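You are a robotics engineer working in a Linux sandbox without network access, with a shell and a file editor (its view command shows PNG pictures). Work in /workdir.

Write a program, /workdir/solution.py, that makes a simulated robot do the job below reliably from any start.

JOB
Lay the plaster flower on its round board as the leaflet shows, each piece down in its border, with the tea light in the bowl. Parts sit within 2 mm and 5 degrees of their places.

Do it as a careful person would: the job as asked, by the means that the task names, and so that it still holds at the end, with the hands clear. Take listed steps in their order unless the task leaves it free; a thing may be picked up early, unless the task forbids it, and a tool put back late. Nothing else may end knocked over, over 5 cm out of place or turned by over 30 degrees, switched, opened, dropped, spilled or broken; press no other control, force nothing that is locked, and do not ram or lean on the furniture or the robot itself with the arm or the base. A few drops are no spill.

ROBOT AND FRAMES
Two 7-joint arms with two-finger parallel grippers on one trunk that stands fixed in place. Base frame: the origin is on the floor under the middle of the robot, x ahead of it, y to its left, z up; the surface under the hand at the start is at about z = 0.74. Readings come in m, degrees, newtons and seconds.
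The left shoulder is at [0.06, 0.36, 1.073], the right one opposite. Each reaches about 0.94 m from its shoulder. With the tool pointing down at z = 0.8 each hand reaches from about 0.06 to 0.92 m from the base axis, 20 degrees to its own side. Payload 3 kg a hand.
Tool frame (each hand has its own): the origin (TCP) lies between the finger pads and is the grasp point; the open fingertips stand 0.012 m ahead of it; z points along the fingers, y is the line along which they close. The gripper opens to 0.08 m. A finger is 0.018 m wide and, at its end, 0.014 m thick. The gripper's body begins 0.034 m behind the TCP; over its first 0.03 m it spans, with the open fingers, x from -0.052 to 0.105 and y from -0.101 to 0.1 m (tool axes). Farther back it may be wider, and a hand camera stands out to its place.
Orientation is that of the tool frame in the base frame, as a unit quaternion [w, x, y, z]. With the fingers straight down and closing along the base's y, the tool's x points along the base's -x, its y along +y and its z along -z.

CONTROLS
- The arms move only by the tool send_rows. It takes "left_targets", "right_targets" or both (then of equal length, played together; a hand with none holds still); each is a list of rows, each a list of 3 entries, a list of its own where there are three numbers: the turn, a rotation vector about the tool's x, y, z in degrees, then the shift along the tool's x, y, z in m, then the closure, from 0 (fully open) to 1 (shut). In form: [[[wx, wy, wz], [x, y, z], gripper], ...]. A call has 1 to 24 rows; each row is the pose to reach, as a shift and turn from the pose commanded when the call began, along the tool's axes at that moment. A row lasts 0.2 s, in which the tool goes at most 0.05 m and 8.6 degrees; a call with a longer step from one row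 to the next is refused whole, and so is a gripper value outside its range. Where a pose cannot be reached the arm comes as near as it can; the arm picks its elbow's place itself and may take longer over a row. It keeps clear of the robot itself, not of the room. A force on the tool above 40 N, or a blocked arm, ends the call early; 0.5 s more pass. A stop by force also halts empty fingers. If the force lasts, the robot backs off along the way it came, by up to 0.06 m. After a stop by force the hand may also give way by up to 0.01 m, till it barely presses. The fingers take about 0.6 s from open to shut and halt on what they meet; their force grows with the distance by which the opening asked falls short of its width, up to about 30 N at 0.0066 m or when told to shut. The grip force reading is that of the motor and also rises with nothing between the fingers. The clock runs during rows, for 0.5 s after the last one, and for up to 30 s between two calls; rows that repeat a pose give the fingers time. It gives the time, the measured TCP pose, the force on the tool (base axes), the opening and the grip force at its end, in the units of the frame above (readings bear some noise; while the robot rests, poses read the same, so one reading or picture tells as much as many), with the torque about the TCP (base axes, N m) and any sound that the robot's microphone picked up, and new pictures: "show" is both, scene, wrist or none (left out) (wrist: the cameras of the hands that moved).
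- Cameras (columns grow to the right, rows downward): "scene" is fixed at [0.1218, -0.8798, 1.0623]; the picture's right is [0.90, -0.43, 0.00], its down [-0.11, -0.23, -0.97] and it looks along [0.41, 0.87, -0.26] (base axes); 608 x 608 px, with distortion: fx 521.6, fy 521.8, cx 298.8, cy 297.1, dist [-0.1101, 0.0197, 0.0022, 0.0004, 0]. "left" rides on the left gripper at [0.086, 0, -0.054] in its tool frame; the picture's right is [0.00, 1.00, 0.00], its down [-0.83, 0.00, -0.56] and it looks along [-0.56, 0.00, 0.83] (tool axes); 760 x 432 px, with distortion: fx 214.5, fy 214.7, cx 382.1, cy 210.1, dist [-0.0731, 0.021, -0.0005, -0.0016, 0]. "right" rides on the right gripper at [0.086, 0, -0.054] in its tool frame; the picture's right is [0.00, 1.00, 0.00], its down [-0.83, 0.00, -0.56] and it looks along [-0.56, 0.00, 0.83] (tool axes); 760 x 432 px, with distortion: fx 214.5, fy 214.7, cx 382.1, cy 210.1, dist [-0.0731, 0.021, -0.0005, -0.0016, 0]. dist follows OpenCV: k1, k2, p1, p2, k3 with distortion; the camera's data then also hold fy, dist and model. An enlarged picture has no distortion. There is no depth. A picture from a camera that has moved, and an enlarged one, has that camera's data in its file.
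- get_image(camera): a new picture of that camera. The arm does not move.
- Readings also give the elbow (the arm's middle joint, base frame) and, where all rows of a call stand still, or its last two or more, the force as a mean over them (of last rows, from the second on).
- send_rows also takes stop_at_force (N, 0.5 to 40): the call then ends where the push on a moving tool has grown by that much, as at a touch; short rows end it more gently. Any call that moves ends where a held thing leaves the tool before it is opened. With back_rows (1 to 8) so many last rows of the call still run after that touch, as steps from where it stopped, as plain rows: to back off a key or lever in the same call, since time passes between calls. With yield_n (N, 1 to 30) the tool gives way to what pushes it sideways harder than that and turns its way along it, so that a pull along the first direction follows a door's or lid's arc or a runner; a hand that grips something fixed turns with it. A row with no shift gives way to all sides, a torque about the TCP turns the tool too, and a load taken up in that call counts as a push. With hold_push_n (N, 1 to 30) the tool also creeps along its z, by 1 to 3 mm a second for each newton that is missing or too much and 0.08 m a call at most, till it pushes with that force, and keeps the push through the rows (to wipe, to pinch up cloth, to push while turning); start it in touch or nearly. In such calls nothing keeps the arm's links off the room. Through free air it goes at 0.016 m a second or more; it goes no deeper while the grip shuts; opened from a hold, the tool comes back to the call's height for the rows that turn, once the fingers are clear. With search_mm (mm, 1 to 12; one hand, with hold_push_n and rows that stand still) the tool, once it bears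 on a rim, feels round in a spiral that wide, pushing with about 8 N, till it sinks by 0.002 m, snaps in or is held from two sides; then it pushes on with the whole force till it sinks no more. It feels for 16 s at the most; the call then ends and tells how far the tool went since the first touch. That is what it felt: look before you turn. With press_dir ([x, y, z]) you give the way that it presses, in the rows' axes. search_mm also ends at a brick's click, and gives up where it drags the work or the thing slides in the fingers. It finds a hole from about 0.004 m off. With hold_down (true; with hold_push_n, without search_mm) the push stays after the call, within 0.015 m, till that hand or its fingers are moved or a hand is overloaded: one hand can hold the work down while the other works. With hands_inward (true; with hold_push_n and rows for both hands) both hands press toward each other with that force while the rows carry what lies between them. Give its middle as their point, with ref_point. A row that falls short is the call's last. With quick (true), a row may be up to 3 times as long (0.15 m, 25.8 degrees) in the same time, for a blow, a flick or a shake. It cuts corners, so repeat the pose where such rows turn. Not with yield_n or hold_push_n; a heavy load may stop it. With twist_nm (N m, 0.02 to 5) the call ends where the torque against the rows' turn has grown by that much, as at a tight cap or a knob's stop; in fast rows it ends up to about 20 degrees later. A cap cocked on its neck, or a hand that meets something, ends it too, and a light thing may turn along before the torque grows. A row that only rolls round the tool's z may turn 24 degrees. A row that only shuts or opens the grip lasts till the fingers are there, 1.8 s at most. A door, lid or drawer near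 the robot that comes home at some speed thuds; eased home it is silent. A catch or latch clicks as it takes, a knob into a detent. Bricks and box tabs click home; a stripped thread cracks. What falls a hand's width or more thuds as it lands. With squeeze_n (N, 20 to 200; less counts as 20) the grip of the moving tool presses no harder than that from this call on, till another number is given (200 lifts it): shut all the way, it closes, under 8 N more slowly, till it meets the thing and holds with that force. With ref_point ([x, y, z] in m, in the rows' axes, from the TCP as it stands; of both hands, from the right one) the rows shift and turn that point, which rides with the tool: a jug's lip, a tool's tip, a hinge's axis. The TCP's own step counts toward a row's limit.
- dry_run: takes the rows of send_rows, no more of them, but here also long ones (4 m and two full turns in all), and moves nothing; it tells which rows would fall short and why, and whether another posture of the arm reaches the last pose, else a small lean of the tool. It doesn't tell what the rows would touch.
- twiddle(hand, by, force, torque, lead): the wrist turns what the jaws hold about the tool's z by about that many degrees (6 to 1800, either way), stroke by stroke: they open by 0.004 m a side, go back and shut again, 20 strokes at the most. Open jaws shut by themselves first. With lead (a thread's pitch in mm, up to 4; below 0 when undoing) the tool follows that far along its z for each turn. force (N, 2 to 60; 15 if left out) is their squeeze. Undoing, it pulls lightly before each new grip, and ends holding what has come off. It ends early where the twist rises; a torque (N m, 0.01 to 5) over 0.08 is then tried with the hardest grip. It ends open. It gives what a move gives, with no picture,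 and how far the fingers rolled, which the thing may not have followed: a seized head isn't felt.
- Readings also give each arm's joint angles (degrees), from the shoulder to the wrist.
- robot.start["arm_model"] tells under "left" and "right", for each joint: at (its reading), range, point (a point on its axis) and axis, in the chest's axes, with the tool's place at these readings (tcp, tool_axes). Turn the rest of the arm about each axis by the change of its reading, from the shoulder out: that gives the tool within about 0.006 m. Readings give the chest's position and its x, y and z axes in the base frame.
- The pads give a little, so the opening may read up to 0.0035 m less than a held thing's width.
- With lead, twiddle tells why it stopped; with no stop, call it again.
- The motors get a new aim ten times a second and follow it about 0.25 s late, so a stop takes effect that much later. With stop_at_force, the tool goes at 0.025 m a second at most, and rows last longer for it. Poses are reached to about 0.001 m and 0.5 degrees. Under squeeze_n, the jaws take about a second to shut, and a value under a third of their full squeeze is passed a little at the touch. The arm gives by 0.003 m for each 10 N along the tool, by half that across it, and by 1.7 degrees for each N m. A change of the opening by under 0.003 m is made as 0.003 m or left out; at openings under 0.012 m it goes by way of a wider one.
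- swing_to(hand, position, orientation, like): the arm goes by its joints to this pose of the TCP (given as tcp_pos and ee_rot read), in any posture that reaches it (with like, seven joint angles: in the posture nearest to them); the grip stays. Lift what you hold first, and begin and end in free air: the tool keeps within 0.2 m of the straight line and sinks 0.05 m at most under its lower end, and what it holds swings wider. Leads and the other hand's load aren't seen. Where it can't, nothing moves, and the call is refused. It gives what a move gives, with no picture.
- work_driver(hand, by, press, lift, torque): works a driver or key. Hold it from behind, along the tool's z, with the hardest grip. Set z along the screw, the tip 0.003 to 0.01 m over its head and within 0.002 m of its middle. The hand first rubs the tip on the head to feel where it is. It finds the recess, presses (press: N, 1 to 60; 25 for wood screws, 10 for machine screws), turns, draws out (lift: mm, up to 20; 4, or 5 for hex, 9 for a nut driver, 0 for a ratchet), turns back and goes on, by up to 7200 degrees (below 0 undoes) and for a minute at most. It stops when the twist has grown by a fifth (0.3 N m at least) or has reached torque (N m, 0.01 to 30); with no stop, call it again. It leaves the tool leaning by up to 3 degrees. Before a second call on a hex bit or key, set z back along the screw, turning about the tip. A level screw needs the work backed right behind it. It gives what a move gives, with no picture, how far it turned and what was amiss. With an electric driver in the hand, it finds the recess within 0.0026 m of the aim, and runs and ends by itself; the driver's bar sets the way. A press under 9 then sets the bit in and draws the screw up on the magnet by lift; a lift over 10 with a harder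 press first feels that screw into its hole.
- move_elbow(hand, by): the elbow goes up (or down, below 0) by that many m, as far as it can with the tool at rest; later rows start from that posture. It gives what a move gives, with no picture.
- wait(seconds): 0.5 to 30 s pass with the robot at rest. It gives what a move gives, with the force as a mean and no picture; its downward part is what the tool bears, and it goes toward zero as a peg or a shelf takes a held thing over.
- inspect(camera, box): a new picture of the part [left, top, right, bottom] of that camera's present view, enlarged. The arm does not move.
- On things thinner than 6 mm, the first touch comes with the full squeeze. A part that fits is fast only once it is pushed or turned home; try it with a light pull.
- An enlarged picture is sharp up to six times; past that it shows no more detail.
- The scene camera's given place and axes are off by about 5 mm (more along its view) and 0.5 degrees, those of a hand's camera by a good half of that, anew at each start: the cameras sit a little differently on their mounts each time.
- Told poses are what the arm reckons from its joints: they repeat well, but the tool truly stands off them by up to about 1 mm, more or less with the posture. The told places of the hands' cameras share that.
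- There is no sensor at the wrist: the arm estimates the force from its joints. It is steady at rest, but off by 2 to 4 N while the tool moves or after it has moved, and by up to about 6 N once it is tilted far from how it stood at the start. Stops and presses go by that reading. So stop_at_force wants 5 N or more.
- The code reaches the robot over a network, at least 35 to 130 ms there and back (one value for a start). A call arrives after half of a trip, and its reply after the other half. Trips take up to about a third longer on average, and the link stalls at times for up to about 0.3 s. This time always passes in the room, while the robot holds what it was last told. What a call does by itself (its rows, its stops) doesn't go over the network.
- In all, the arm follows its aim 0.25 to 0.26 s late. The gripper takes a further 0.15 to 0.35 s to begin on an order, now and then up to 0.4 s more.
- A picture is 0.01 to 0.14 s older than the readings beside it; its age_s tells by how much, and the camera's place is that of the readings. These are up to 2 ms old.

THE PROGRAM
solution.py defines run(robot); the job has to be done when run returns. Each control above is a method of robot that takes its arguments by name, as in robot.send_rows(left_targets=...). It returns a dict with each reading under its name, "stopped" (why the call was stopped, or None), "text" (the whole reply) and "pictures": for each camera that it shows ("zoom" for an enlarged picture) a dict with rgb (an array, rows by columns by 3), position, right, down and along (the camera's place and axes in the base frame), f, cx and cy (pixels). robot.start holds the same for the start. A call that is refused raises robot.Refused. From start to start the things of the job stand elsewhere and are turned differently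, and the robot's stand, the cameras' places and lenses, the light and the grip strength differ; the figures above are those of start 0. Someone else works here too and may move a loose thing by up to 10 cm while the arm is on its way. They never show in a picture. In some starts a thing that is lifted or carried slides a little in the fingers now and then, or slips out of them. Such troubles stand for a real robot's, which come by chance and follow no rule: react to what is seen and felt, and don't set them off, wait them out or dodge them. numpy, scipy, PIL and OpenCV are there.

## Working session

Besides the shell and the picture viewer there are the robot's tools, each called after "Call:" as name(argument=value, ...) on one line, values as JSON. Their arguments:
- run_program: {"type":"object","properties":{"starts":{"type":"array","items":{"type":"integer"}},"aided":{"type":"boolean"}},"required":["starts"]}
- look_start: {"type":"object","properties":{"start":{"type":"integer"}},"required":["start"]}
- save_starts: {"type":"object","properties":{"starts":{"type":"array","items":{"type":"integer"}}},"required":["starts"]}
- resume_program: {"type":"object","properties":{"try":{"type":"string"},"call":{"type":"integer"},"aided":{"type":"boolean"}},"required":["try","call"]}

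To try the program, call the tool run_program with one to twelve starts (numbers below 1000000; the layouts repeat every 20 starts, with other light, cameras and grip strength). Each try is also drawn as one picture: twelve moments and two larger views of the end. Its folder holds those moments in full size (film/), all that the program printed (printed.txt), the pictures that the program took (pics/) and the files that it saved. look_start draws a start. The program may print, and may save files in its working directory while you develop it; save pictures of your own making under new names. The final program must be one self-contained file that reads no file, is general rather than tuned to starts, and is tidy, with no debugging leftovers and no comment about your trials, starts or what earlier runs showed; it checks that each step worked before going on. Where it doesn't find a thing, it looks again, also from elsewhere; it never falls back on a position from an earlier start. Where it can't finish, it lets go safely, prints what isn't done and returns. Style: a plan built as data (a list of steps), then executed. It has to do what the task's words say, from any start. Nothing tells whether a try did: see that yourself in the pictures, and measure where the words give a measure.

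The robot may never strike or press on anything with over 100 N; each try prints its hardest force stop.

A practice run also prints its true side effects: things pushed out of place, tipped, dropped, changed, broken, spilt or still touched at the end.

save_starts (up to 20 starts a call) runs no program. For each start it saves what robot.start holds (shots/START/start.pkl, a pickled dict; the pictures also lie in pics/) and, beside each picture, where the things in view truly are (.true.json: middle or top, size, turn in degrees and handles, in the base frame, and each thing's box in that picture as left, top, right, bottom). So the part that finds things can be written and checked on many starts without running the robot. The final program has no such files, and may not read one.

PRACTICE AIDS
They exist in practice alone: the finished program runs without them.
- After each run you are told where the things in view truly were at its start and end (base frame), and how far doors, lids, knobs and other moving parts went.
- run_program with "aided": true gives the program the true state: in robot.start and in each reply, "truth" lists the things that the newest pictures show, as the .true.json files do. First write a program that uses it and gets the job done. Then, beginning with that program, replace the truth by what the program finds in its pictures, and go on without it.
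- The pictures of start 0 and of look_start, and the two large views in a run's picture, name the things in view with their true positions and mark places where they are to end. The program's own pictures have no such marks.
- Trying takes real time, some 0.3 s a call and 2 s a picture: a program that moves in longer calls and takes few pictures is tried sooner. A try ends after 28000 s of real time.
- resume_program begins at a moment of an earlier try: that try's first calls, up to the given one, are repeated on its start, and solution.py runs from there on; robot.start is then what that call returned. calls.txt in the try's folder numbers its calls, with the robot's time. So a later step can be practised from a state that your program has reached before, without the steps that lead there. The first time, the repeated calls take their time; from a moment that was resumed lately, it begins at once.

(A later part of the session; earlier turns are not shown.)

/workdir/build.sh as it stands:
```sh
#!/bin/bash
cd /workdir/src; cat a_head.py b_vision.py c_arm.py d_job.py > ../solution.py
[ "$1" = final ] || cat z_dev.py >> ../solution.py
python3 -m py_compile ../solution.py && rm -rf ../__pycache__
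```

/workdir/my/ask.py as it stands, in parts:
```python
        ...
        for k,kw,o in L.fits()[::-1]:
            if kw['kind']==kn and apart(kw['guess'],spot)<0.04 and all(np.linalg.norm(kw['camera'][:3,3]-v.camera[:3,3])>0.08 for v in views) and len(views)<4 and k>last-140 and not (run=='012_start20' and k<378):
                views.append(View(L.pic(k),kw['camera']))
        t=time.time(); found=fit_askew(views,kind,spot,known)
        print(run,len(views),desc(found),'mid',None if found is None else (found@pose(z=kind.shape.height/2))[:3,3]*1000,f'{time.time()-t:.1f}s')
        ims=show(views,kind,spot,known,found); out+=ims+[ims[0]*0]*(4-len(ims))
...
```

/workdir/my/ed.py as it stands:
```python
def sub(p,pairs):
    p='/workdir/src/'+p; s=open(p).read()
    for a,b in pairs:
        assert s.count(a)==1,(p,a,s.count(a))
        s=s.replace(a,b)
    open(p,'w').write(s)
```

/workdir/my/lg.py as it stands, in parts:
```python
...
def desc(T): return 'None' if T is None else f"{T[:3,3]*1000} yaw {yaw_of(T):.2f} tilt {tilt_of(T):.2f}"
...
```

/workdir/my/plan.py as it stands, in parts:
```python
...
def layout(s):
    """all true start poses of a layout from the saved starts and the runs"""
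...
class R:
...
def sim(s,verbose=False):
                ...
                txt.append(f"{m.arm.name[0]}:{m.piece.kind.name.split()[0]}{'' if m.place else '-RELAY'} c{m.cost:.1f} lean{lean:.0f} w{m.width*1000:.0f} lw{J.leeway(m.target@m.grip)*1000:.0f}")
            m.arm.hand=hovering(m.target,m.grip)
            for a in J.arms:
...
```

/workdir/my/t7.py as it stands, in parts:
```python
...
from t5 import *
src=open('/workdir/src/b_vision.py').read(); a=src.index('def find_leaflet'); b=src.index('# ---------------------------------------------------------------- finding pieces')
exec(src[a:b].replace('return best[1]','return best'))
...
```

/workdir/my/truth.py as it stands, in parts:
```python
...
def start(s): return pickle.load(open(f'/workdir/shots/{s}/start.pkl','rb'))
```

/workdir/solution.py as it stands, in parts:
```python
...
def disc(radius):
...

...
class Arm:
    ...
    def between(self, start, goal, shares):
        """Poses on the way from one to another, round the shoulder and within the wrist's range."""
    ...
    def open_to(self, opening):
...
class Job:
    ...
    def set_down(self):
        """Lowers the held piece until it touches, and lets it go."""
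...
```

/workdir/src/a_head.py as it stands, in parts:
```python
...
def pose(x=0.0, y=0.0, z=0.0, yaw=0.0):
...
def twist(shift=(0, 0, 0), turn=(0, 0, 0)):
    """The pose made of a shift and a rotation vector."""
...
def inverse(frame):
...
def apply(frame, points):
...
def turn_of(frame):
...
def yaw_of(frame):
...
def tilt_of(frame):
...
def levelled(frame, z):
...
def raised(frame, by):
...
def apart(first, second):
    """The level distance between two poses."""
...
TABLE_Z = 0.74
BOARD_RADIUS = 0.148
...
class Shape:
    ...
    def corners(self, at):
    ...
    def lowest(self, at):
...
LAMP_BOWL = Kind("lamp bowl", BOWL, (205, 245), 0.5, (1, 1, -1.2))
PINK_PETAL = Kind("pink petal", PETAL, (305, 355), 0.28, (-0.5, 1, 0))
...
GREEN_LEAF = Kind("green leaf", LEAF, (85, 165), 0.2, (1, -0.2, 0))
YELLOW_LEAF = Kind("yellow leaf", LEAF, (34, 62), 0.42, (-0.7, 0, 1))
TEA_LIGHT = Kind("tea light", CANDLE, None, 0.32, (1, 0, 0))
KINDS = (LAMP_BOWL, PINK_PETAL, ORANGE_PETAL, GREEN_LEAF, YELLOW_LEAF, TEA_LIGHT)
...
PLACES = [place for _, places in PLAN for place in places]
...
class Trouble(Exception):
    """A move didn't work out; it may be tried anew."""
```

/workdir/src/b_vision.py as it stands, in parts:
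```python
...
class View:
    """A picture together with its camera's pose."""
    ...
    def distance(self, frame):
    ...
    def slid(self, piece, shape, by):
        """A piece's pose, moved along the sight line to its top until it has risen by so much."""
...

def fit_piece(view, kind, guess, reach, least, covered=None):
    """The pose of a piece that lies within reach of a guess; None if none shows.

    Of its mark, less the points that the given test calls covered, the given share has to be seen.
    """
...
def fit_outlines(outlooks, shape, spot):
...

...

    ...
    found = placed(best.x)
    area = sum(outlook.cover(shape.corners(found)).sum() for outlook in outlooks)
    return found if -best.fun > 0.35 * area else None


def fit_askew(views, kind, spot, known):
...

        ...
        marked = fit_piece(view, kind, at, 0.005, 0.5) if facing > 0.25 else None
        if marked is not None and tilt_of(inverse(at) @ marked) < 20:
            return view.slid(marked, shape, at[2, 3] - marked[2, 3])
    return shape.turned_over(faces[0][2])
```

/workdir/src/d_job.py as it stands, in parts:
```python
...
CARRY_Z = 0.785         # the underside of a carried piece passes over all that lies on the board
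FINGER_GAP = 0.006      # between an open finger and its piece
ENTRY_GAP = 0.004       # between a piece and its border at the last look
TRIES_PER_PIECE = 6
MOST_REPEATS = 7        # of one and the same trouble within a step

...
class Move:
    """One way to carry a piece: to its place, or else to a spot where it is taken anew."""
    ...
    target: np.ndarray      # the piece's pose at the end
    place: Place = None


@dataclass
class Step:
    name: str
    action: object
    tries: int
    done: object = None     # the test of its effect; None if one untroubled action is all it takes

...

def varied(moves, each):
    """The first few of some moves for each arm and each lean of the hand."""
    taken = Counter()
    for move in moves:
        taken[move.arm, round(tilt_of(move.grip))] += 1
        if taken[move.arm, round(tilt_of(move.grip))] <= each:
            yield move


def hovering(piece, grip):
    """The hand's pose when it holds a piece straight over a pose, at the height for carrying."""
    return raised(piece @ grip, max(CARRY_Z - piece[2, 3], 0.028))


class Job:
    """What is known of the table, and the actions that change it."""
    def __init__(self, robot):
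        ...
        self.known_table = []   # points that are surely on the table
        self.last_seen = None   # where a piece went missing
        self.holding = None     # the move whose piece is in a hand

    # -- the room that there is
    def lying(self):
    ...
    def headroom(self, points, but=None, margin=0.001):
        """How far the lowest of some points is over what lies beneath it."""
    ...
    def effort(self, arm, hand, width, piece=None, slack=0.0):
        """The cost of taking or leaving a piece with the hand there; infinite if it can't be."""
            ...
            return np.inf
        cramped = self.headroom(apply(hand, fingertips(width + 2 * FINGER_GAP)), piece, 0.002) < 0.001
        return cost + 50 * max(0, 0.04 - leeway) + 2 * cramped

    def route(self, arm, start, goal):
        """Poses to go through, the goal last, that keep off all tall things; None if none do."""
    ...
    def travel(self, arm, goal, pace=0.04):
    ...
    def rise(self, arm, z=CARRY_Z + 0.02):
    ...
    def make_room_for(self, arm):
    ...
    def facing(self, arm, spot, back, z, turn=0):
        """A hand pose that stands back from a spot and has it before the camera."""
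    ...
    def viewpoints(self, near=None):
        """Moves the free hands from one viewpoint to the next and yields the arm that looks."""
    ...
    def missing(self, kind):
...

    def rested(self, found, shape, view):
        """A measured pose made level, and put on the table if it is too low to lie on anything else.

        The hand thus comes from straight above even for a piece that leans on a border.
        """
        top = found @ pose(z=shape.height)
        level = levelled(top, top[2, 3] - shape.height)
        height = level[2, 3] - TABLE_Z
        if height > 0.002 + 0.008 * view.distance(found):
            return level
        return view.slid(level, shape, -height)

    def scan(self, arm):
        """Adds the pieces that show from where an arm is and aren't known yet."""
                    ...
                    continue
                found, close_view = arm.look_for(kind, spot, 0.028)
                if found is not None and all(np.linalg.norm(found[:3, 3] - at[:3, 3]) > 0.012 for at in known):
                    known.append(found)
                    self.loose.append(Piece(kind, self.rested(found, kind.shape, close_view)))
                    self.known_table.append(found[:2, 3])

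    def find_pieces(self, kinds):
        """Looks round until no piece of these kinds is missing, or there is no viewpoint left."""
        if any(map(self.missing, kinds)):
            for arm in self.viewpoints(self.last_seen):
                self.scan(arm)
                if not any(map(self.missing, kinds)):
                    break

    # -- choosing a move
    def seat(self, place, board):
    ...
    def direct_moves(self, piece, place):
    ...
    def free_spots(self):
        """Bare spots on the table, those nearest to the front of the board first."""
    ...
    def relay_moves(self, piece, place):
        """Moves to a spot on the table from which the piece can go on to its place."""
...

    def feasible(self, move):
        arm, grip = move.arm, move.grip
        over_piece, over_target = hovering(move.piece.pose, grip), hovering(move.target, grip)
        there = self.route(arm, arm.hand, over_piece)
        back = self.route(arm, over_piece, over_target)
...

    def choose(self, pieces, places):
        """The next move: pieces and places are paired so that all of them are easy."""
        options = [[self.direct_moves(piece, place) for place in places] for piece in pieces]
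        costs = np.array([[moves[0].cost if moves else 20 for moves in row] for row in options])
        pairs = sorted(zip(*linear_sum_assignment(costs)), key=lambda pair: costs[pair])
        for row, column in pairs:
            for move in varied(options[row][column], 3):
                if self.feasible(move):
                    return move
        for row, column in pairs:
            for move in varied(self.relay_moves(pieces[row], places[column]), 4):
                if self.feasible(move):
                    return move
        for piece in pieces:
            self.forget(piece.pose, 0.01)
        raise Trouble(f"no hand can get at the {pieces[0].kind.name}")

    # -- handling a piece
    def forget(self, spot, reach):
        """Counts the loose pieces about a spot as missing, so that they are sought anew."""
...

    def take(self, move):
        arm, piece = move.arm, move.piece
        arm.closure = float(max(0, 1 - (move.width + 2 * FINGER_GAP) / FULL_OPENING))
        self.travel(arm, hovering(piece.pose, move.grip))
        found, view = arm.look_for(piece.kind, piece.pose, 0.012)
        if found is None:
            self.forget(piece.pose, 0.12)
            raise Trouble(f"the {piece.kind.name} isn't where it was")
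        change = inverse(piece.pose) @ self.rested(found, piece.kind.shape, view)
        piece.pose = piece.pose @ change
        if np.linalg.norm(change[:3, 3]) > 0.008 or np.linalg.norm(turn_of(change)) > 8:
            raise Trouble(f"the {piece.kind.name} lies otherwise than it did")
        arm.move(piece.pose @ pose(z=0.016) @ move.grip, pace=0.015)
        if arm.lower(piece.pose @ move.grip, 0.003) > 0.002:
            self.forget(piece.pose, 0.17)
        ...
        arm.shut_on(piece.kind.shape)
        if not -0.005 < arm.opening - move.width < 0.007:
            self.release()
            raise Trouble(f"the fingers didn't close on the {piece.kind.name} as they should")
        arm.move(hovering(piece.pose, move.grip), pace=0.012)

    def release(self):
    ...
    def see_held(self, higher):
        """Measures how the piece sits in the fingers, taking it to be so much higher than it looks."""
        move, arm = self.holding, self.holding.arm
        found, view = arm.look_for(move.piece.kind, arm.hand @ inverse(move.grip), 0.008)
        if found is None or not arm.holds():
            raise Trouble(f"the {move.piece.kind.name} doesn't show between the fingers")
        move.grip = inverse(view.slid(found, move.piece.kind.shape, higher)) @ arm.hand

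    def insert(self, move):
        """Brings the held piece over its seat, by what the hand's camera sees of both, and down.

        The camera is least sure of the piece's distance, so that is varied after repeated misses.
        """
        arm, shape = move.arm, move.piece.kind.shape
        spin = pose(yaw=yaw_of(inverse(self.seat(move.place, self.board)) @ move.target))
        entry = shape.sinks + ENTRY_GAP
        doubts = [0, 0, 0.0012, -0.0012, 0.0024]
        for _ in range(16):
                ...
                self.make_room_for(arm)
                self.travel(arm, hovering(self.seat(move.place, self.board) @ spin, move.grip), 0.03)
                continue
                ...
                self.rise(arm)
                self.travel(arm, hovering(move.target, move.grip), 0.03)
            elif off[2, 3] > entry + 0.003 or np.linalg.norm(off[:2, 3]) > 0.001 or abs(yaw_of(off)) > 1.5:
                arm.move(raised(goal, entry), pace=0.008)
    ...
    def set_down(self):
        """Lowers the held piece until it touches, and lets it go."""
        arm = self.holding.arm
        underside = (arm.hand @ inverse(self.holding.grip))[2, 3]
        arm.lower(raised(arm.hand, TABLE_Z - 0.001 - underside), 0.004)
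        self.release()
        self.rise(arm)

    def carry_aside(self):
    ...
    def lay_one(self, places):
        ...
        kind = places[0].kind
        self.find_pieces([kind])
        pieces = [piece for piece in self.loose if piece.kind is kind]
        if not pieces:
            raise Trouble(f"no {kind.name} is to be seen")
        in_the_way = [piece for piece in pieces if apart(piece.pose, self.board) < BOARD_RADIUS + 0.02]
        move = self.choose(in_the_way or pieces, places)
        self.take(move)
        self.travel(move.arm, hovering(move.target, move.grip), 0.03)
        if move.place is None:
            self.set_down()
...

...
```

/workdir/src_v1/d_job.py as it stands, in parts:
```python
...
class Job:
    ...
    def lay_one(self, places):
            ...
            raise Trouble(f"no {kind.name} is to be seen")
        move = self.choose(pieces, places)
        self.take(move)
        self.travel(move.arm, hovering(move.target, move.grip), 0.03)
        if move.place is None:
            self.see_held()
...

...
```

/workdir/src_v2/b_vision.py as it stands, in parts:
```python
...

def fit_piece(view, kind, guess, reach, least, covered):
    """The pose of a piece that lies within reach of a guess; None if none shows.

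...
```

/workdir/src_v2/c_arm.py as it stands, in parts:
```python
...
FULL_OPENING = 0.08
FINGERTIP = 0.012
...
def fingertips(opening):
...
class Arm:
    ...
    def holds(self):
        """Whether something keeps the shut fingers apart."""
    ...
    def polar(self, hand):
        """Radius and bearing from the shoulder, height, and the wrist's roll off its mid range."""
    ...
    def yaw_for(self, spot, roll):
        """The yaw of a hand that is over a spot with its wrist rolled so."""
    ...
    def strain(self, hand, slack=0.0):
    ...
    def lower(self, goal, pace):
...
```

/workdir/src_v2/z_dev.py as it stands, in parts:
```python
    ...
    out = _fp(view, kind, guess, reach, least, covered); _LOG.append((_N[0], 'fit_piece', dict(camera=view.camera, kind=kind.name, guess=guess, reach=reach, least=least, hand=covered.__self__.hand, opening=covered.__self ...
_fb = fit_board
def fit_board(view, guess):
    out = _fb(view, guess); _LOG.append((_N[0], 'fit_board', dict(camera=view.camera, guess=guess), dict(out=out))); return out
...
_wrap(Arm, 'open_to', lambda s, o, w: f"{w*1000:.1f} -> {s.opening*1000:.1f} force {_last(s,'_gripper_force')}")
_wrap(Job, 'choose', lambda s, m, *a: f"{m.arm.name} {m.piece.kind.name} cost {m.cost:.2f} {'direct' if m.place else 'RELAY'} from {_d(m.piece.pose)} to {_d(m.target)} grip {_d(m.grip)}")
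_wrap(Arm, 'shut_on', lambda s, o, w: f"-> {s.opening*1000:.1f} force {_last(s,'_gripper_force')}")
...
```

```bash
cd /workdir; sed -i "s/for run,kn,xy,nl in (.*/for run,kn,xy,nl in (('011_start25','pink petal',(0.642,0.072),1),('011_start23','yellow leaf',(0.688,0.178),0),('012_start22','pink petal',(0.402,0.102),1)):/" my/ask.py; sed -i "s/        if run=='012_start28'.*/        if run=='012_start22': known.append(Piece(kind,pose(0.429,0.111,BOARD_Z,84)@pose(x=0.0052)))/; s/k>last-140/k>last-(25 if run=='012_start22' else 140)/" my/ask.py; python3 my/ask.py
```

```text
011_start25 4 [632.84  65.29 758.32] yaw -47.92 tilt 89.42 mid [639.55  71.37 758.41] 7.2s
011_start23 4 [713.41 170.   757.57] yaw 81.90 tilt 89.67 mid [704.45 171.29 757.63] 6.0s
012_start22 1 [402.31 101.14 777.61] yaw -66.70 tilt 160.55 mid [404.07  98.69 769.08] 4.0s
```

View /workdir/my/m.png

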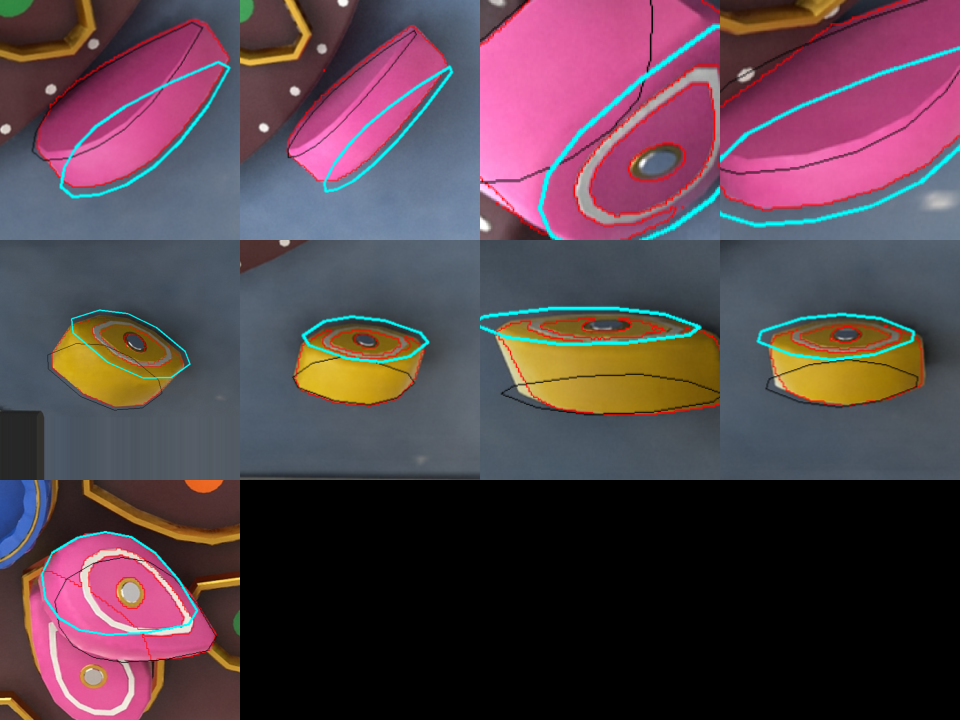

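```bash
cd /workdir; cat > /tmp/e.py <<'E'
import sys; sys.path.insert(0,'/workdir/my')
from ed import sub
sub('b_vision.py',[
('''        if marked is not None and tilt_of(inverse(at) @ marked) < 20:
            return view.slid(marked, shape, at[2, 3] - marked[2, 3])
''','''        if marked is not None and np.linalg.norm(marked[:3, 3] - at[:3, 3]) < 0.008:
            return marked
'''),
])
sub('d_job.py',[
('''TRIES_PER_PIECE = 6
''','''MOST_TILT = 7           # of a piece that counts as lying flat
STEEP_LEANS = (0, 12, -12, 25, -25, 37, 48)
TRIES_PER_PIECE = 6
'''),
('''    place: Place = None


@dataclass
class Step:''','''    place: Place = None

    def over(self, at):
        """The hand's pose when it holds the piece straight over a pose, at the height for carrying."""
        return raised(at @ self.grip, max(CARRY_Z - self.piece.kind.shape.lowest(at), 0.028))


@dataclass
class Step:'''),
('''def hovering(piece, grip):
    """The hand's pose when it holds a piece straight over a pose, at the height for carrying."""
    return raised(piece @ grip, max(CARRY_Z - piece[2, 3], 0.028))


''',''),
('''def varied(moves, each):
    """The first few of some moves for each arm and each lean of the hand."""
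    taken = Counter()
    for move in moves:
        taken[move.arm, round(tilt_of(move.grip))] += 1
        if taken[move.arm, round(tilt_of(move.grip))] <= each:
            yield move
''','''def any_grips(shape, at):
    """Like grips, for a piece that may lie anyhow: the pads meet it where it is widest."""
    skin = shape.skin(at)
    slope = np.degrees(np.arctan2(at[1, 2], at[0, 2]))
    for yaw in slope + np.arange(0, 360, 15):
        across = apply(pose(yaw=-yaw), skin)[:, 1]
        width = np.ptp(across)
        if width > FULL_OPENING - 2 * FINGER_GAP:
            continue
        flanks = [across < across.min() + 0.001, across > across.max() - 0.001]
        middle = np.mean([skin[flank].mean(0) for flank in flanks], axis=0)
        for lean, back in product(STEEP_LEANS, (0.004, 0.008, 0.012, 0.016)):
            hand = pose(*middle, yaw) @ twist(turn=(0, lean, 0)) @ pose(z=back)
            local = apply(inverse(hand), skin)[:, ::2]
            on_pads = (abs(local[:, 0]) < 0.008) & (local[:, 1] > 0.003 - FINGERTIP)
            touched = [local[flank & on_pads] for flank in flanks]
            if all(map(len, touched)):
                skew = np.linalg.norm(touched[0].mean(0) - touched[1].mean(0)) / width
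                yield 12 * skew + 20 * width + 120 * back + 0.03 * abs(lean), inverse(at) @ hand, width


def stances(shape, grip):
    """Ways to let a held piece go on the table, as cost and hand pose over the origin, best first.

    From a slant of up to 45 degrees a piece settles flat. One that lay on its face has to get onto
    its side first.
    """
    found = []
    for lean in STEEP_LEANS:
        hand = twist(turn=(0, lean, 0))
        slant = tilt_of(hand @ inverse(grip))
        to_touch = -shape.lowest(hand @ inverse(grip))
        height = max(to_touch, 0.002 - apply(hand, fingertips(0))[:, 2].min())
        cost = 0.06 * slant + 4 * (slant > 45) + 8 * (slant > 112) + 0.02 * abs(lean)
        found.append((cost + 300 * (height - to_touch), raised(hand, height)))
    return sorted(found, key=lambda stance: stance[0])


def varied(moves, each):
    """The first few of some moves for each arm and each lean of the hand at their start."""
    taken = Counter()
    for move in moves:
        sort = move.arm, round(tilt_of(move.piece.pose @ move.grip))
        taken[sort] += 1
        if taken[sort] <= each:
            yield move
'''),
('''        self.last_seen = None   # where a piece went missing
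''','''        self.last_seen = None   # where a piece went missing
        self.patches = []       # where the last search saw a kind's colour but no flat piece
'''),
('''        cramped = self.headroom(apply(hand, fingertips(width + 2 * FINGER_GAP)), piece, 0.002) < 0.001
        return cost + 50 * max(0, 0.04 - leeway) + 2 * cramped
''','''        return cost + 50 * max(0, 0.04 - leeway) + 2 * self.cramped(hand, width, piece)

    def cramped(self, hand, width, piece):
        """Whether the fingers have to open less wide than usual."""
        return self.headroom(apply(hand, fingertips(width + 2 * FINGER_GAP)), piece, 0.002) < 0.001
'''),
('''    def rested(self, found, shape, view):
        """A measured pose made level, and put on the table if it is too low to lie on anything else.

        The hand thus comes from straight above even for a piece that leans on a border.
        """
        top = found @ pose(z=shape.height)
        level = levelled(top, top[2, 3] - shape.height)
        height = level[2, 3] - TABLE_Z
        if height > 0.002 + 0.008 * view.distance(found):
            return level
        return view.slid(level, shape, -height)
''','''    def see_flat(self, arm, kind, guess, reach):
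        """The pose of a piece that lies flat near a guess; None if none does.

        If it is too low to lie on anything else, it is taken to lie on the table.
        """
        found, view = arm.look_for(kind, guess, reach)
        if found is None or tilt_of(found) > MOST_TILT:
            return None
        top = found @ pose(z=kind.shape.height)
        level = levelled(top, top[2, 3] - kind.shape.height)
        height = level[2, 3] - TABLE_Z
        if height > 0.002 + 0.008 * view.distance(found):
            return level
        return view.slid(level, kind.shape, -height)
'''),
('''                found, close_view = arm.look_for(kind, spot, 0.028)
                if found is not None and all(np.linalg.norm(found[:3, 3] - at[:3, 3]) > 0.012 for at in known):
                    known.append(found)
                    self.loose.append(Piece(kind, self.rested(found, kind.shape, close_view)))
                    self.known_table.append(found[:2, 3])
''','''                found = self.see_flat(arm, kind, spot, 0.028)
                if found is None or any(np.linalg.norm(found[:3, 3] - at[:3, 3]) < 0.012 for at in known):
                    self.patches.append(Piece(kind, spot, askew=True))
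                    continue
                known.append(found)
                self.loose.append(Piece(kind, found))
                self.known_table.append(found[:2, 3])
'''),
('''        if any(map(self.missing, kinds)):
            for arm in self.viewpoints(self.last_seen):
                self.scan(arm)
                if not any(map(self.missing, kinds)):
                    break
''','''        self.patches = []
        if any(map(self.missing, kinds)):
            for arm in self.viewpoints(self.last_seen):
                self.scan(arm)
                if not any(map(self.missing, kinds)):
                    break

    def look_round(self, spot):
        """Close views of a spot from as many sides as the nearer arm gets to."""
        arm = min(self.arms, key=lambda arm: arm.polar(spot)[0])
        self.make_room_for(arm)
        views = []
        for turn in (75, 10, -55, -120):
            post = self.facing(arm, spot, 0.07, 0.87, turn * arm.side)
            if arm.strain(post) < np.inf and self.route(arm, arm.hand, post):
                self.travel(arm, post)
                views.append(arm.look_at(raised(spot, 0.02), 0.07))
        return views

    def find_askew(self, kind):
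        """Seeks a piece that doesn't lie flat, first where its colour has shown most often."""
        spots = [patch.pose for patch in self.patches if patch.kind is kind]
        for _ in range(3):
            groups = [[other for other in spots if apart(other, spot) < 0.03] for spot in spots]
            if not groups:
                return
            spot = np.mean(max(groups, key=len), axis=0)
            spots = [other for other in spots if apart(other, spot) > 0.04]
            views = self.look_round(spot)
            found = fit_askew(views, kind, spot, self.lying()) if len(views) > 1 else None
            if found is not None:
                print(f"a {kind.name} lies askew")
                self.loose.append(Piece(kind, found, askew=True))
                return
'''),
('''    def feasible(self, move):
        arm, grip = move.arm, move.grip
        over_piece, over_target = hovering(move.piece.pose, grip), hovering(move.target, grip)
''','''    def put_downs(self, arm, piece, grip, width, hand, spots):
        """Moves by which a hand that holds a piece at some pose gets it onto one of some spots."""
        roll = arm.polar(hand)[3]
        spots = sorted(spots, key=lambda spot: apart(pose(*spot), hand))[:30:3]
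        for (cost, stance), spot, share in product(stances(piece.kind.shape, grip)[:3], spots, (1, 0.5, 0)):
            down = pose(*spot, arm.yaw_for(pose(*spot), share * roll)) @ stance
            cost += self.effort(arm, down, width, piece) + 5 * apart(down, hand) - 0.1 * share
            if cost < np.inf:
                yield Move(cost, arm, piece, grip, width, down @ inverse(grip))

    def righting_moves(self, piece):
        """Moves that get a piece, however it lies, onto the bare table and as near to flat as may be."""
        shape, spots, takes, found = piece.kind.shape, self.free_spots(), [], []
        for (cost, grip, width), arm in product(any_grips(shape, piece.pose), self.arms):
            cost += self.effort(arm, piece.pose @ grip, width, piece)
            if cost < np.inf:
                takes.append(Move(cost, arm, piece, grip, width, None))
        takes.sort(key=lambda take: take.cost + stances(shape, take.grip)[0][0])
        for take in varied(takes, 4):
            for move in self.put_downs(take.arm, piece, take.grip, take.width, piece.pose @ take.grip, spots):
                move.cost += take.cost
                found.append(move)
        return sorted(found, key=lambda move: move.cost)

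    def feasible(self, move):
        arm, grip = move.arm, move.grip
        over_piece, over_target = move.over(move.piece.pose), move.over(move.target)
'''),
('''    def choose(self, pieces, places):
        """The next move: pieces and places are paired so that all of them are easy."""
        options = [[self.direct_moves(piece, place) for place in places] for piece in pieces]
        costs = np.array([[moves[0].cost if moves else 20 for moves in row] for row in options])
        pairs = sorted(zip(*linear_sum_assignment(costs)), key=lambda pair: costs[pair])
        for row, column in pairs:
            for move in varied(options[row][column], 3):
                if self.feasible(move):
                    return move
        for row, column in pairs:
            for move in varied(self.relay_moves(pieces[row], places[column]), 4):
                if self.feasible(move):
                    return move
        for piece in pieces:
            self.forget(piece.pose, 0.01)
        raise Trouble(f"no hand can get at the {pieces[0].kind.name}")
''','''    def candidates(self, pieces, places):
        """Moves in the order of preference. Pieces and places are paired so that all of them are easy."""
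        if not pieces[0].askew:
            options = [[self.direct_moves(piece, place) for place in places] for piece in pieces]
            costs = np.array([[moves[0].cost if moves else 20 for moves in row] for row in options])
            pairs = sorted(zip(*linear_sum_assignment(costs)), key=lambda pair: costs[pair])
            for row, column in pairs:
                yield from varied(options[row][column], 3)
            for row, column in pairs:
                yield from varied(self.relay_moves(pieces[row], places[column]), 4)
        for piece in pieces:
            yield from varied(self.righting_moves(piece), 12)

    def choose(self, pieces, places):
        """The next move. A piece that lies askew or on the board comes before the others."""
        pieces = ([piece for piece in pieces if piece.askew]
                  or [piece for piece in pieces if apart(piece.pose, self.board) < BOARD_RADIUS + 0.02]
                  or pieces)
        for move in filter(self.feasible, self.candidates(pieces, places)):
            return move
        for piece in pieces:
            self.forget(piece.pose, 0.01)
        raise Trouble(f"no hand can get at the {pieces[0].kind.name}")
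'''),
('''    def take(self, move):
        arm, piece = move.arm, move.piece
        arm.closure = float(max(0, 1 - (move.width + 2 * FINGER_GAP) / FULL_OPENING))
        self.travel(arm, hovering(piece.pose, move.grip))
        found, view = arm.look_for(piece.kind, piece.pose, 0.012)
        if found is None:
            self.forget(piece.pose, 0.12)
            raise Trouble(f"the {piece.kind.name} isn't where it was")
        change = inverse(piece.pose) @ self.rested(found, piece.kind.shape, view)
        piece.pose = piece.pose @ change
        if np.linalg.norm(change[:3, 3]) > 0.008 or np.linalg.norm(turn_of(change)) > 8:
            raise Trouble(f"the {piece.kind.name} lies otherwise than it did")
        arm.move(piece.pose @ pose(z=0.016) @ move.grip, pace=0.015)
        if arm.lower''','''    def see_again(self, arm, piece):
        """Measures a flat piece anew from just above it."""
        found = self.see_flat(arm, piece.kind, piece.pose, 0.012)
        if found is None:
            self.forget(piece.pose, 0.12)
            raise Trouble(f"the {piece.kind.name} isn't where it was")
        change, piece.pose = inverse(piece.pose) @ found, found
        if np.linalg.norm(change[:3, 3]) > 0.008 or np.linalg.norm(turn_of(change)) > 8:
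            raise Trouble(f"the {piece.kind.name} lies otherwise than it did")

    def take(self, move):
        arm, piece = move.arm, move.piece
        gaps = FINGER_GAP * (1 if self.cramped(piece.pose @ move.grip, move.width, piece) else 2)
        arm.closure = float(max(0, 1 - (move.width + gaps) / FULL_OPENING))
        self.travel(arm, move.over(piece.pose))
        if not piece.askew:
            self.see_again(arm, piece)
            arm.move(raised(piece.pose @ move.grip, 0.016), pace=0.015)
        if arm.lower'''),
('''        if not -0.005 < arm.opening - move.width < 0.007:''','''        if not (arm.holds() if move.place is None else -0.005 < arm.opening - move.width < 0.003):'''),
('''        arm.move(hovering(piece.pose, move.grip), pace=0.012)''','''        arm.move(move.over(piece.pose), pace=0.012)'''),
('''hovering(self.seat(move.place, self.board) @ spin, move.grip), 0.03)''','''move.over(self.seat(move.place, self.board) @ spin), 0.03)'''),
('''                self.travel(arm, hovering(move.target, move.grip), 0.03)
            elif''','''                self.travel(arm, move.over(move.target), 0.03)
            elif'''),
('''        arm = self.holding.arm
        underside = (arm.hand @ inverse(self.holding.grip))[2, 3]
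        arm.lower(raised(arm.hand, TABLE_Z - 0.001 - underside), 0.004)
        self.release()
        self.rise(arm)
''','''        move, arm = self.holding, self.holding.arm
        underside = move.piece.kind.shape.lowest(arm.hand @ inverse(move.grip))
        arm.lower(raised(arm.hand, TABLE_Z - 0.001 - underside), 0.004)
        self.release()
        self.rise(arm, arm.hand[2, 3] + 0.05)
'''),
('''        move, arm = self.holding, self.holding.arm
        roll = arm.polar(arm.hand)[3]
        upright = levelled(move.grip, max(move.grip[2, 3], FINGERTIP + 0.004))
        options = []
        for spot, share, grip in product(self.free_spots(), (1, 0.5, 0), (move.grip, upright)):
            yaw = arm.yaw_for(pose(*spot), share * roll) - yaw_of(grip)
            hand = pose(*spot, yaw) @ grip
            cost = self.effort(arm, hand, move.width) + 5 * apart(hand, arm.hand) - 0.1 * share
            options.append((cost + 2 * (grip is upright), hovering(pose(*spot, yaw), grip)))
        cost, hand = min(options, key=lambda option: option[0], default=(np.inf, None))
        if cost == np.inf:
            raise Trouble(f"there is no bare spot for the {move.piece.kind.name}")
        self.rise(arm, hand[2, 3])
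        self.travel(arm, hand, 0.03)
''','''        held, arm = self.holding, self.holding.arm
        moves = self.put_downs(arm, held.piece, held.grip, held.width, arm.hand, self.free_spots())
        move = min(moves, key=lambda move: move.cost, default=None)
        if move is None:
            raise Trouble(f"there is no bare spot for the {held.piece.kind.name}")
        self.rise(arm, move.over(move.target)[2, 3])
        self.travel(arm, move.over(move.target), 0.03)
'''),
('''        self.find_pieces([kind])
        pieces =''','''        self.find_pieces([kind])
        if self.missing(kind):
            self.find_askew(kind)
        pieces ='''),
('''        in_the_way = [piece for piece in pieces if apart(piece.pose, self.board) < BOARD_RADIUS + 0.02]
        move = self.choose(in_the_way or pieces, places)
        self.take(move)
        self.travel(move.arm, hovering(move.target, move.grip), 0.03)
''','''        move = self.choose(pieces, places)
        self.take(move)
        self.travel(move.arm, move.over(move.target), 0.03)
'''),
])
sub('z_dev.py',[
('def fit_piece(view, kind, guess, reach, least, covered):\n','def fit_piece(view, kind, guess, reach, least, covered=None):\n    if covered is None:\n        out = _fp(view, kind, guess, reach, least); _p("      mark", _d(guess), "->", _d(out)); return out\n'),
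('_fb = fit_board\n','''_fa = fit_askew
def fit_askew(views, kind, spot, known):
    out = _fa(views, kind, spot, known); _p(f'   #{_N[0]} ASKEW', kind.name, len(views), 'spot', spot[:2,3]*1000, _d(out))
    _LOG.append((_N[0], 'fit_askew', dict(cams=[v.camera for v in views], ks=[v.k for v in views], kind=kind.name, spot=spot, known=[(p.kind.name, p.pose) for p in known]), dict(out=out))); return out
_vi = View.__init__
def _vinit(s, *a): _vi(s, *a); s.k = _N[0]
View.__init__ = _vinit
_fb = fit_board
'''),
('''to {_d(m.target)} grip {_d(m.grip)}")''','''to {_d(m.target)} w {m.width*1000:.1f} hand {_d(m.piece.pose@m.grip)} -> {_d(m.target@m.grip)}")'''),
])
E
python3 /tmp/e.py; grep -n hovering src/*.py; sed -i 's/hovering(m.target,m.grip)/m.over(m.target)/' my/plan.py; cat > my/right.py <<'E'
import sys; sys.path.insert(0,'/workdir/my')
from plan import *
def lean(h): return turn_of(pose(yaw=-yaw_of(h))@h)[1]
def test(s,nl,kind,P,board=None,extra=()):
    r=R(); r.start=start(s); J=Job(r); loose,J.board,J.leaflet=layout(s)
    J.known_table=[p.pose[:2,3] for p in loose]
    for p in PLACES[:nl]: J.laid[p]=p.seat
    J.loose=[p for p in loose if KINDS.index(p.kind)>KINDS.index(kind) and apart(p.pose,P)>0.06]+list(extra)
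    pc=Piece(kind,P,True); J.loose.append(pc); t=time.time(); ms=J.righting_moves(pc)
    print(kind.name,desc(P),len(ms),f'{time.time()-t:.1f}s')
    for m in list(varied(ms,1))[:3]:
        h=P@m.grip; g=m.target@m.grip
        print(f'    {m.arm.name} cost {m.cost:.1f} w {m.width*1000:.0f} lean {lean(h):.0f}->{lean(g):.0f} z {h[2,3]*1000:.0f}->{g[2,3]*1000:.0f} slant {tilt_of(m.target):.0f} low {(kind.shape.lowest(m.target)-TABLE_Z)*1000:.1f} roll {m.arm.polar(h)[3]:.0f}')
def lay(kind,x,y,yaw,rx,ry=0,z=TABLE_Z):
    P=pose(x,y,0,yaw)@twist(turn=(0,ry,0))@twist(turn=(rx,0,0)); return raised(P,z-kind.shape.lowest(P))
test(0,13,TEA_LIGHT,lay(TEA_LIGHT,.58,-.29,52,90))
test(0,0,LAMP_BOWL,lay(LAMP_BOWL,.71,.44,10,90))
test(5,1,PINK_PETAL,lay(PINK_PETAL,.633,.085,-48,90,9))
test(3,10,YELLOW_LEAF,lay(YELLOW_LEAF,.70,.30,82,90,14))
test(3,10,YELLOW_LEAF,lay(YELLOW_LEAF,.50,.35,82,180))
test(0,10,YELLOW_LEAF,pose(.46719,.0035,.76283,-63.8)@twist(turn=(39.5,0,0)))
test(8,8,GREEN_LEAF,pose(.59427,-.10994,.76368,156)@twist(turn=(-62.8,0,0)))
E
python3 my/right.py
```

```text
tea light [ 580. -290.  759.] yaw 52.00 tilt 90.00 1774 1.4s
    right cost 4.7 w 38 lean -25->37 z 763->760 slant 28 low 0.0 roll 90
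    right cost 4.8 w 38 lean 37->-25 z 762->760 slant 28 low 0.0 roll -90
    right cost 5.0 w 38 lean 48->-25 z 764->761 slant 17 low 0.0 roll -90
lamp bowl [710. 440. 767.] yaw 10.00 tilt 90.00 364 0.5s
    left cost 7.2 w 54 lean 37->-12 z 770->770 slant 41 low -0.0 roll -41
    left cost 7.9 w 54 lean -12->37 z 771->769 slant 41 low 0.0 roll 139
    left cost 8.6 w 54 lean -25->25 z 771->769 slant 40 low 0.0 roll 139
pink petal [633.    85.   759.24] yaw -48.00 tilt 90.00 1949 1.2s
    left cost 7.0 w 65 lean 25->-25 z 764->763 slant 42 low 0.0 roll -52
    left cost 7.7 w 65 lean -0->48 z 765->762 slant 44 low 0.0 roll 128
    left cost 9.8 w 62 lean 37->-25 z 770->769 slant 28 low 0.0 roll -66
yellow leaf [700.   300.   754.07] yaw 82.00 tilt 90.00 879 0.4s
    left cost 13.2 w 49 lean -0->-25 z 758->761 slant 66 low 0.0 roll 27
    left cost 13.6 w 49 lean -12->-25 z 758->760 slant 77 low 0.0 roll 27
    left cost 15.0 w 46 lean -25->-25 z 761->761 slant 90 low -0.0 roll 42
yellow leaf [500.  350.  758.1] yaw 82.00 tilt 180.00 1340 0.8s
    left cost 14.4 w 29 lean -25->48 z 760->773 slant 107 low 0.0 roll -52
    left cost 22.2 w 29 lean -0->48 z 753->766 slant 132 low 0.0 roll -52
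    left cost 22.4 w 29 lean -12->48 z 757->770 slant 120 low 0.0 roll -52
yellow leaf [467.19   3.5  762.83] yaw -63.80 tilt 39.50 1079 1.1s
    left cost 4.5 w 46 lean 0->37 z 786->762 slant 3 low 0.0 roll 113
    left cost 4.5 w 46 lean 12->-25 z 785->764 slant 3 low 0.0 roll -67
    right cost 4.5 w 46 lean 0->37 z 786->762 slant 3 low 0.0 roll -61
green leaf [ 594.27 -109.94  763.68] yaw 156.00 tilt 62.80 528 0.6s
    right cost 4.9 w 46 lean -0->37 z 772->758 slant 26 low 0.0 roll -4
    right cost 4.9 w 46 lean -12->37 z 776->759 slant 14 low 0.0 roll -3
    right cost 5.0 w 46 lean -25->37 z 779->759 slant 1 low 0.0 roll -3
```

```bash
cd /workdir; cat > /tmp/e.py <<'E'
import sys; sys.path.insert(0,'/workdir/my')
from ed import sub
sub('b_vision.py',[
('''    area = sum(outlook.cover(shape.corners(found)).sum() for outlook in outlooks)
    return found if -best.fun > 0.35 * area else None
''','''    within, around = [], []
    for outlook in outlooks:
        cover = outlook.cover(shape.corners(found))
        within.extend(outlook.votes[cover > 0])
        around.extend(outlook.votes[cv2.dilate(cover, disc(8)) > cover])
    return found if np.mean(within) > 0.35 and np.mean(np.greater(around, 0)) < 0.3 else None
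'''),
])
sub('z_dev.py',[
('_fa = fit_askew\n','''_mean = np.mean
_fo = fit_outlines
def fit_outlines(*a):
    def m(x, **k):
        r = _mean(x, **k)
        if len(x) > 300: _p('      share', round(float(r), 2))
        return r
    np.mean = m
    try: return _fo(*a)
    finally: np.mean = _mean
_fa = fit_askew
'''),
])
E
python3 /tmp/e.py; cat > my/exp3.py <<'E'

_rng = np.random.default_rng(0); _travel = Job.travel; _n = Counter(); _lay = Job.lay_one
_init = Job.__init__
def _ini(self, robot):
    global _rng
    _init(self, robot); _rng = np.random.default_rng(int(abs(self.arms[0].lens['f']) * 1000) + SEED)
Job.__init__ = _ini
def _dropping(self, arm, goal, pace=0.04):
    h = self.holding
    if h and h.place and arm.holds() and apart(arm.hand, goal) > 0.1 and apart(goal, self.board) < 0.15 and _n[h.piece.kind, 'd'] < 1 and _rng.random() < P_DROP:
        _n[h.piece.kind, 'd'] += 1
        way = arm.between(arm.hand, goal, np.linspace(0, 1, 40))
        way = [w for w in way if apart(w, self.board) < 0.16 and apart(w, goal) > 0.015]
        if way:
            _travel(self, arm, way[_rng.integers(len(way))], pace)
            print(f'DROP {h.piece.kind.name} at r={apart(arm.hand, self.board)*1000:.0f}')
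            arm.open_to(arm.opening + 0.012)
            raise Trouble('forced drop')
    _travel(self, arm, goal, pace)
Job.travel = _dropping
def _tip(job, piece, want):
    global stances
    keep = stances
    stances = lambda shape, grip: sorted([(abs(tilt_of(h @ inverse(grip)) - want) / 3, h) for c, h in keep(shape, grip)], key=lambda s: s[0])
    piece.askew = True
    try: move = next(filter(job.feasible, varied(job.righting_moves(piece), 12)), None)
    finally: stances = keep
    print(f'TIP {piece.kind.name} to', move and round(tilt_of(move.target)))
    piece.askew = move is not None
    if move: job.take(move); job.travel(move.arm, move.over(move.target), 0.03); job.set_down()
def _laying(self, places):
    kind = places[0].kind
    if not _n[kind, 't']:
        _n[kind, 't'] = 1
        pieces = [p for p in self.loose if p.kind is kind]
        if pieces and _rng.random() < P_TIP:
            _tip(self, pieces[0], 90)
            if _rng.random() < (P_FLIP if kind is not TEA_LIGHT else P_FLIP_TEA):
                self.find_pieces([kind]); self.find_askew(kind)
                for p in [p for p in self.loose if p.askew]: _tip(self, p, 180)
    _lay(self, places)
Job.lay_one = _laying
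E
cat > my/mk.sh <<'E'
#!/bin/bash
cd /workdir; ./build.sh && cat my/exp3.py >> solution.py && echo "SEED, P_DROP, P_TIP, P_FLIP, P_FLIP_TEA = $1" >> solution.py && python3 -m py_compile solution.py && rm -rf __pycache__ && echo built
E
chmod +x my/mk.sh; my/mk.sh "0, 0, 1, 0.2, 0.6"
```

```text
built
```

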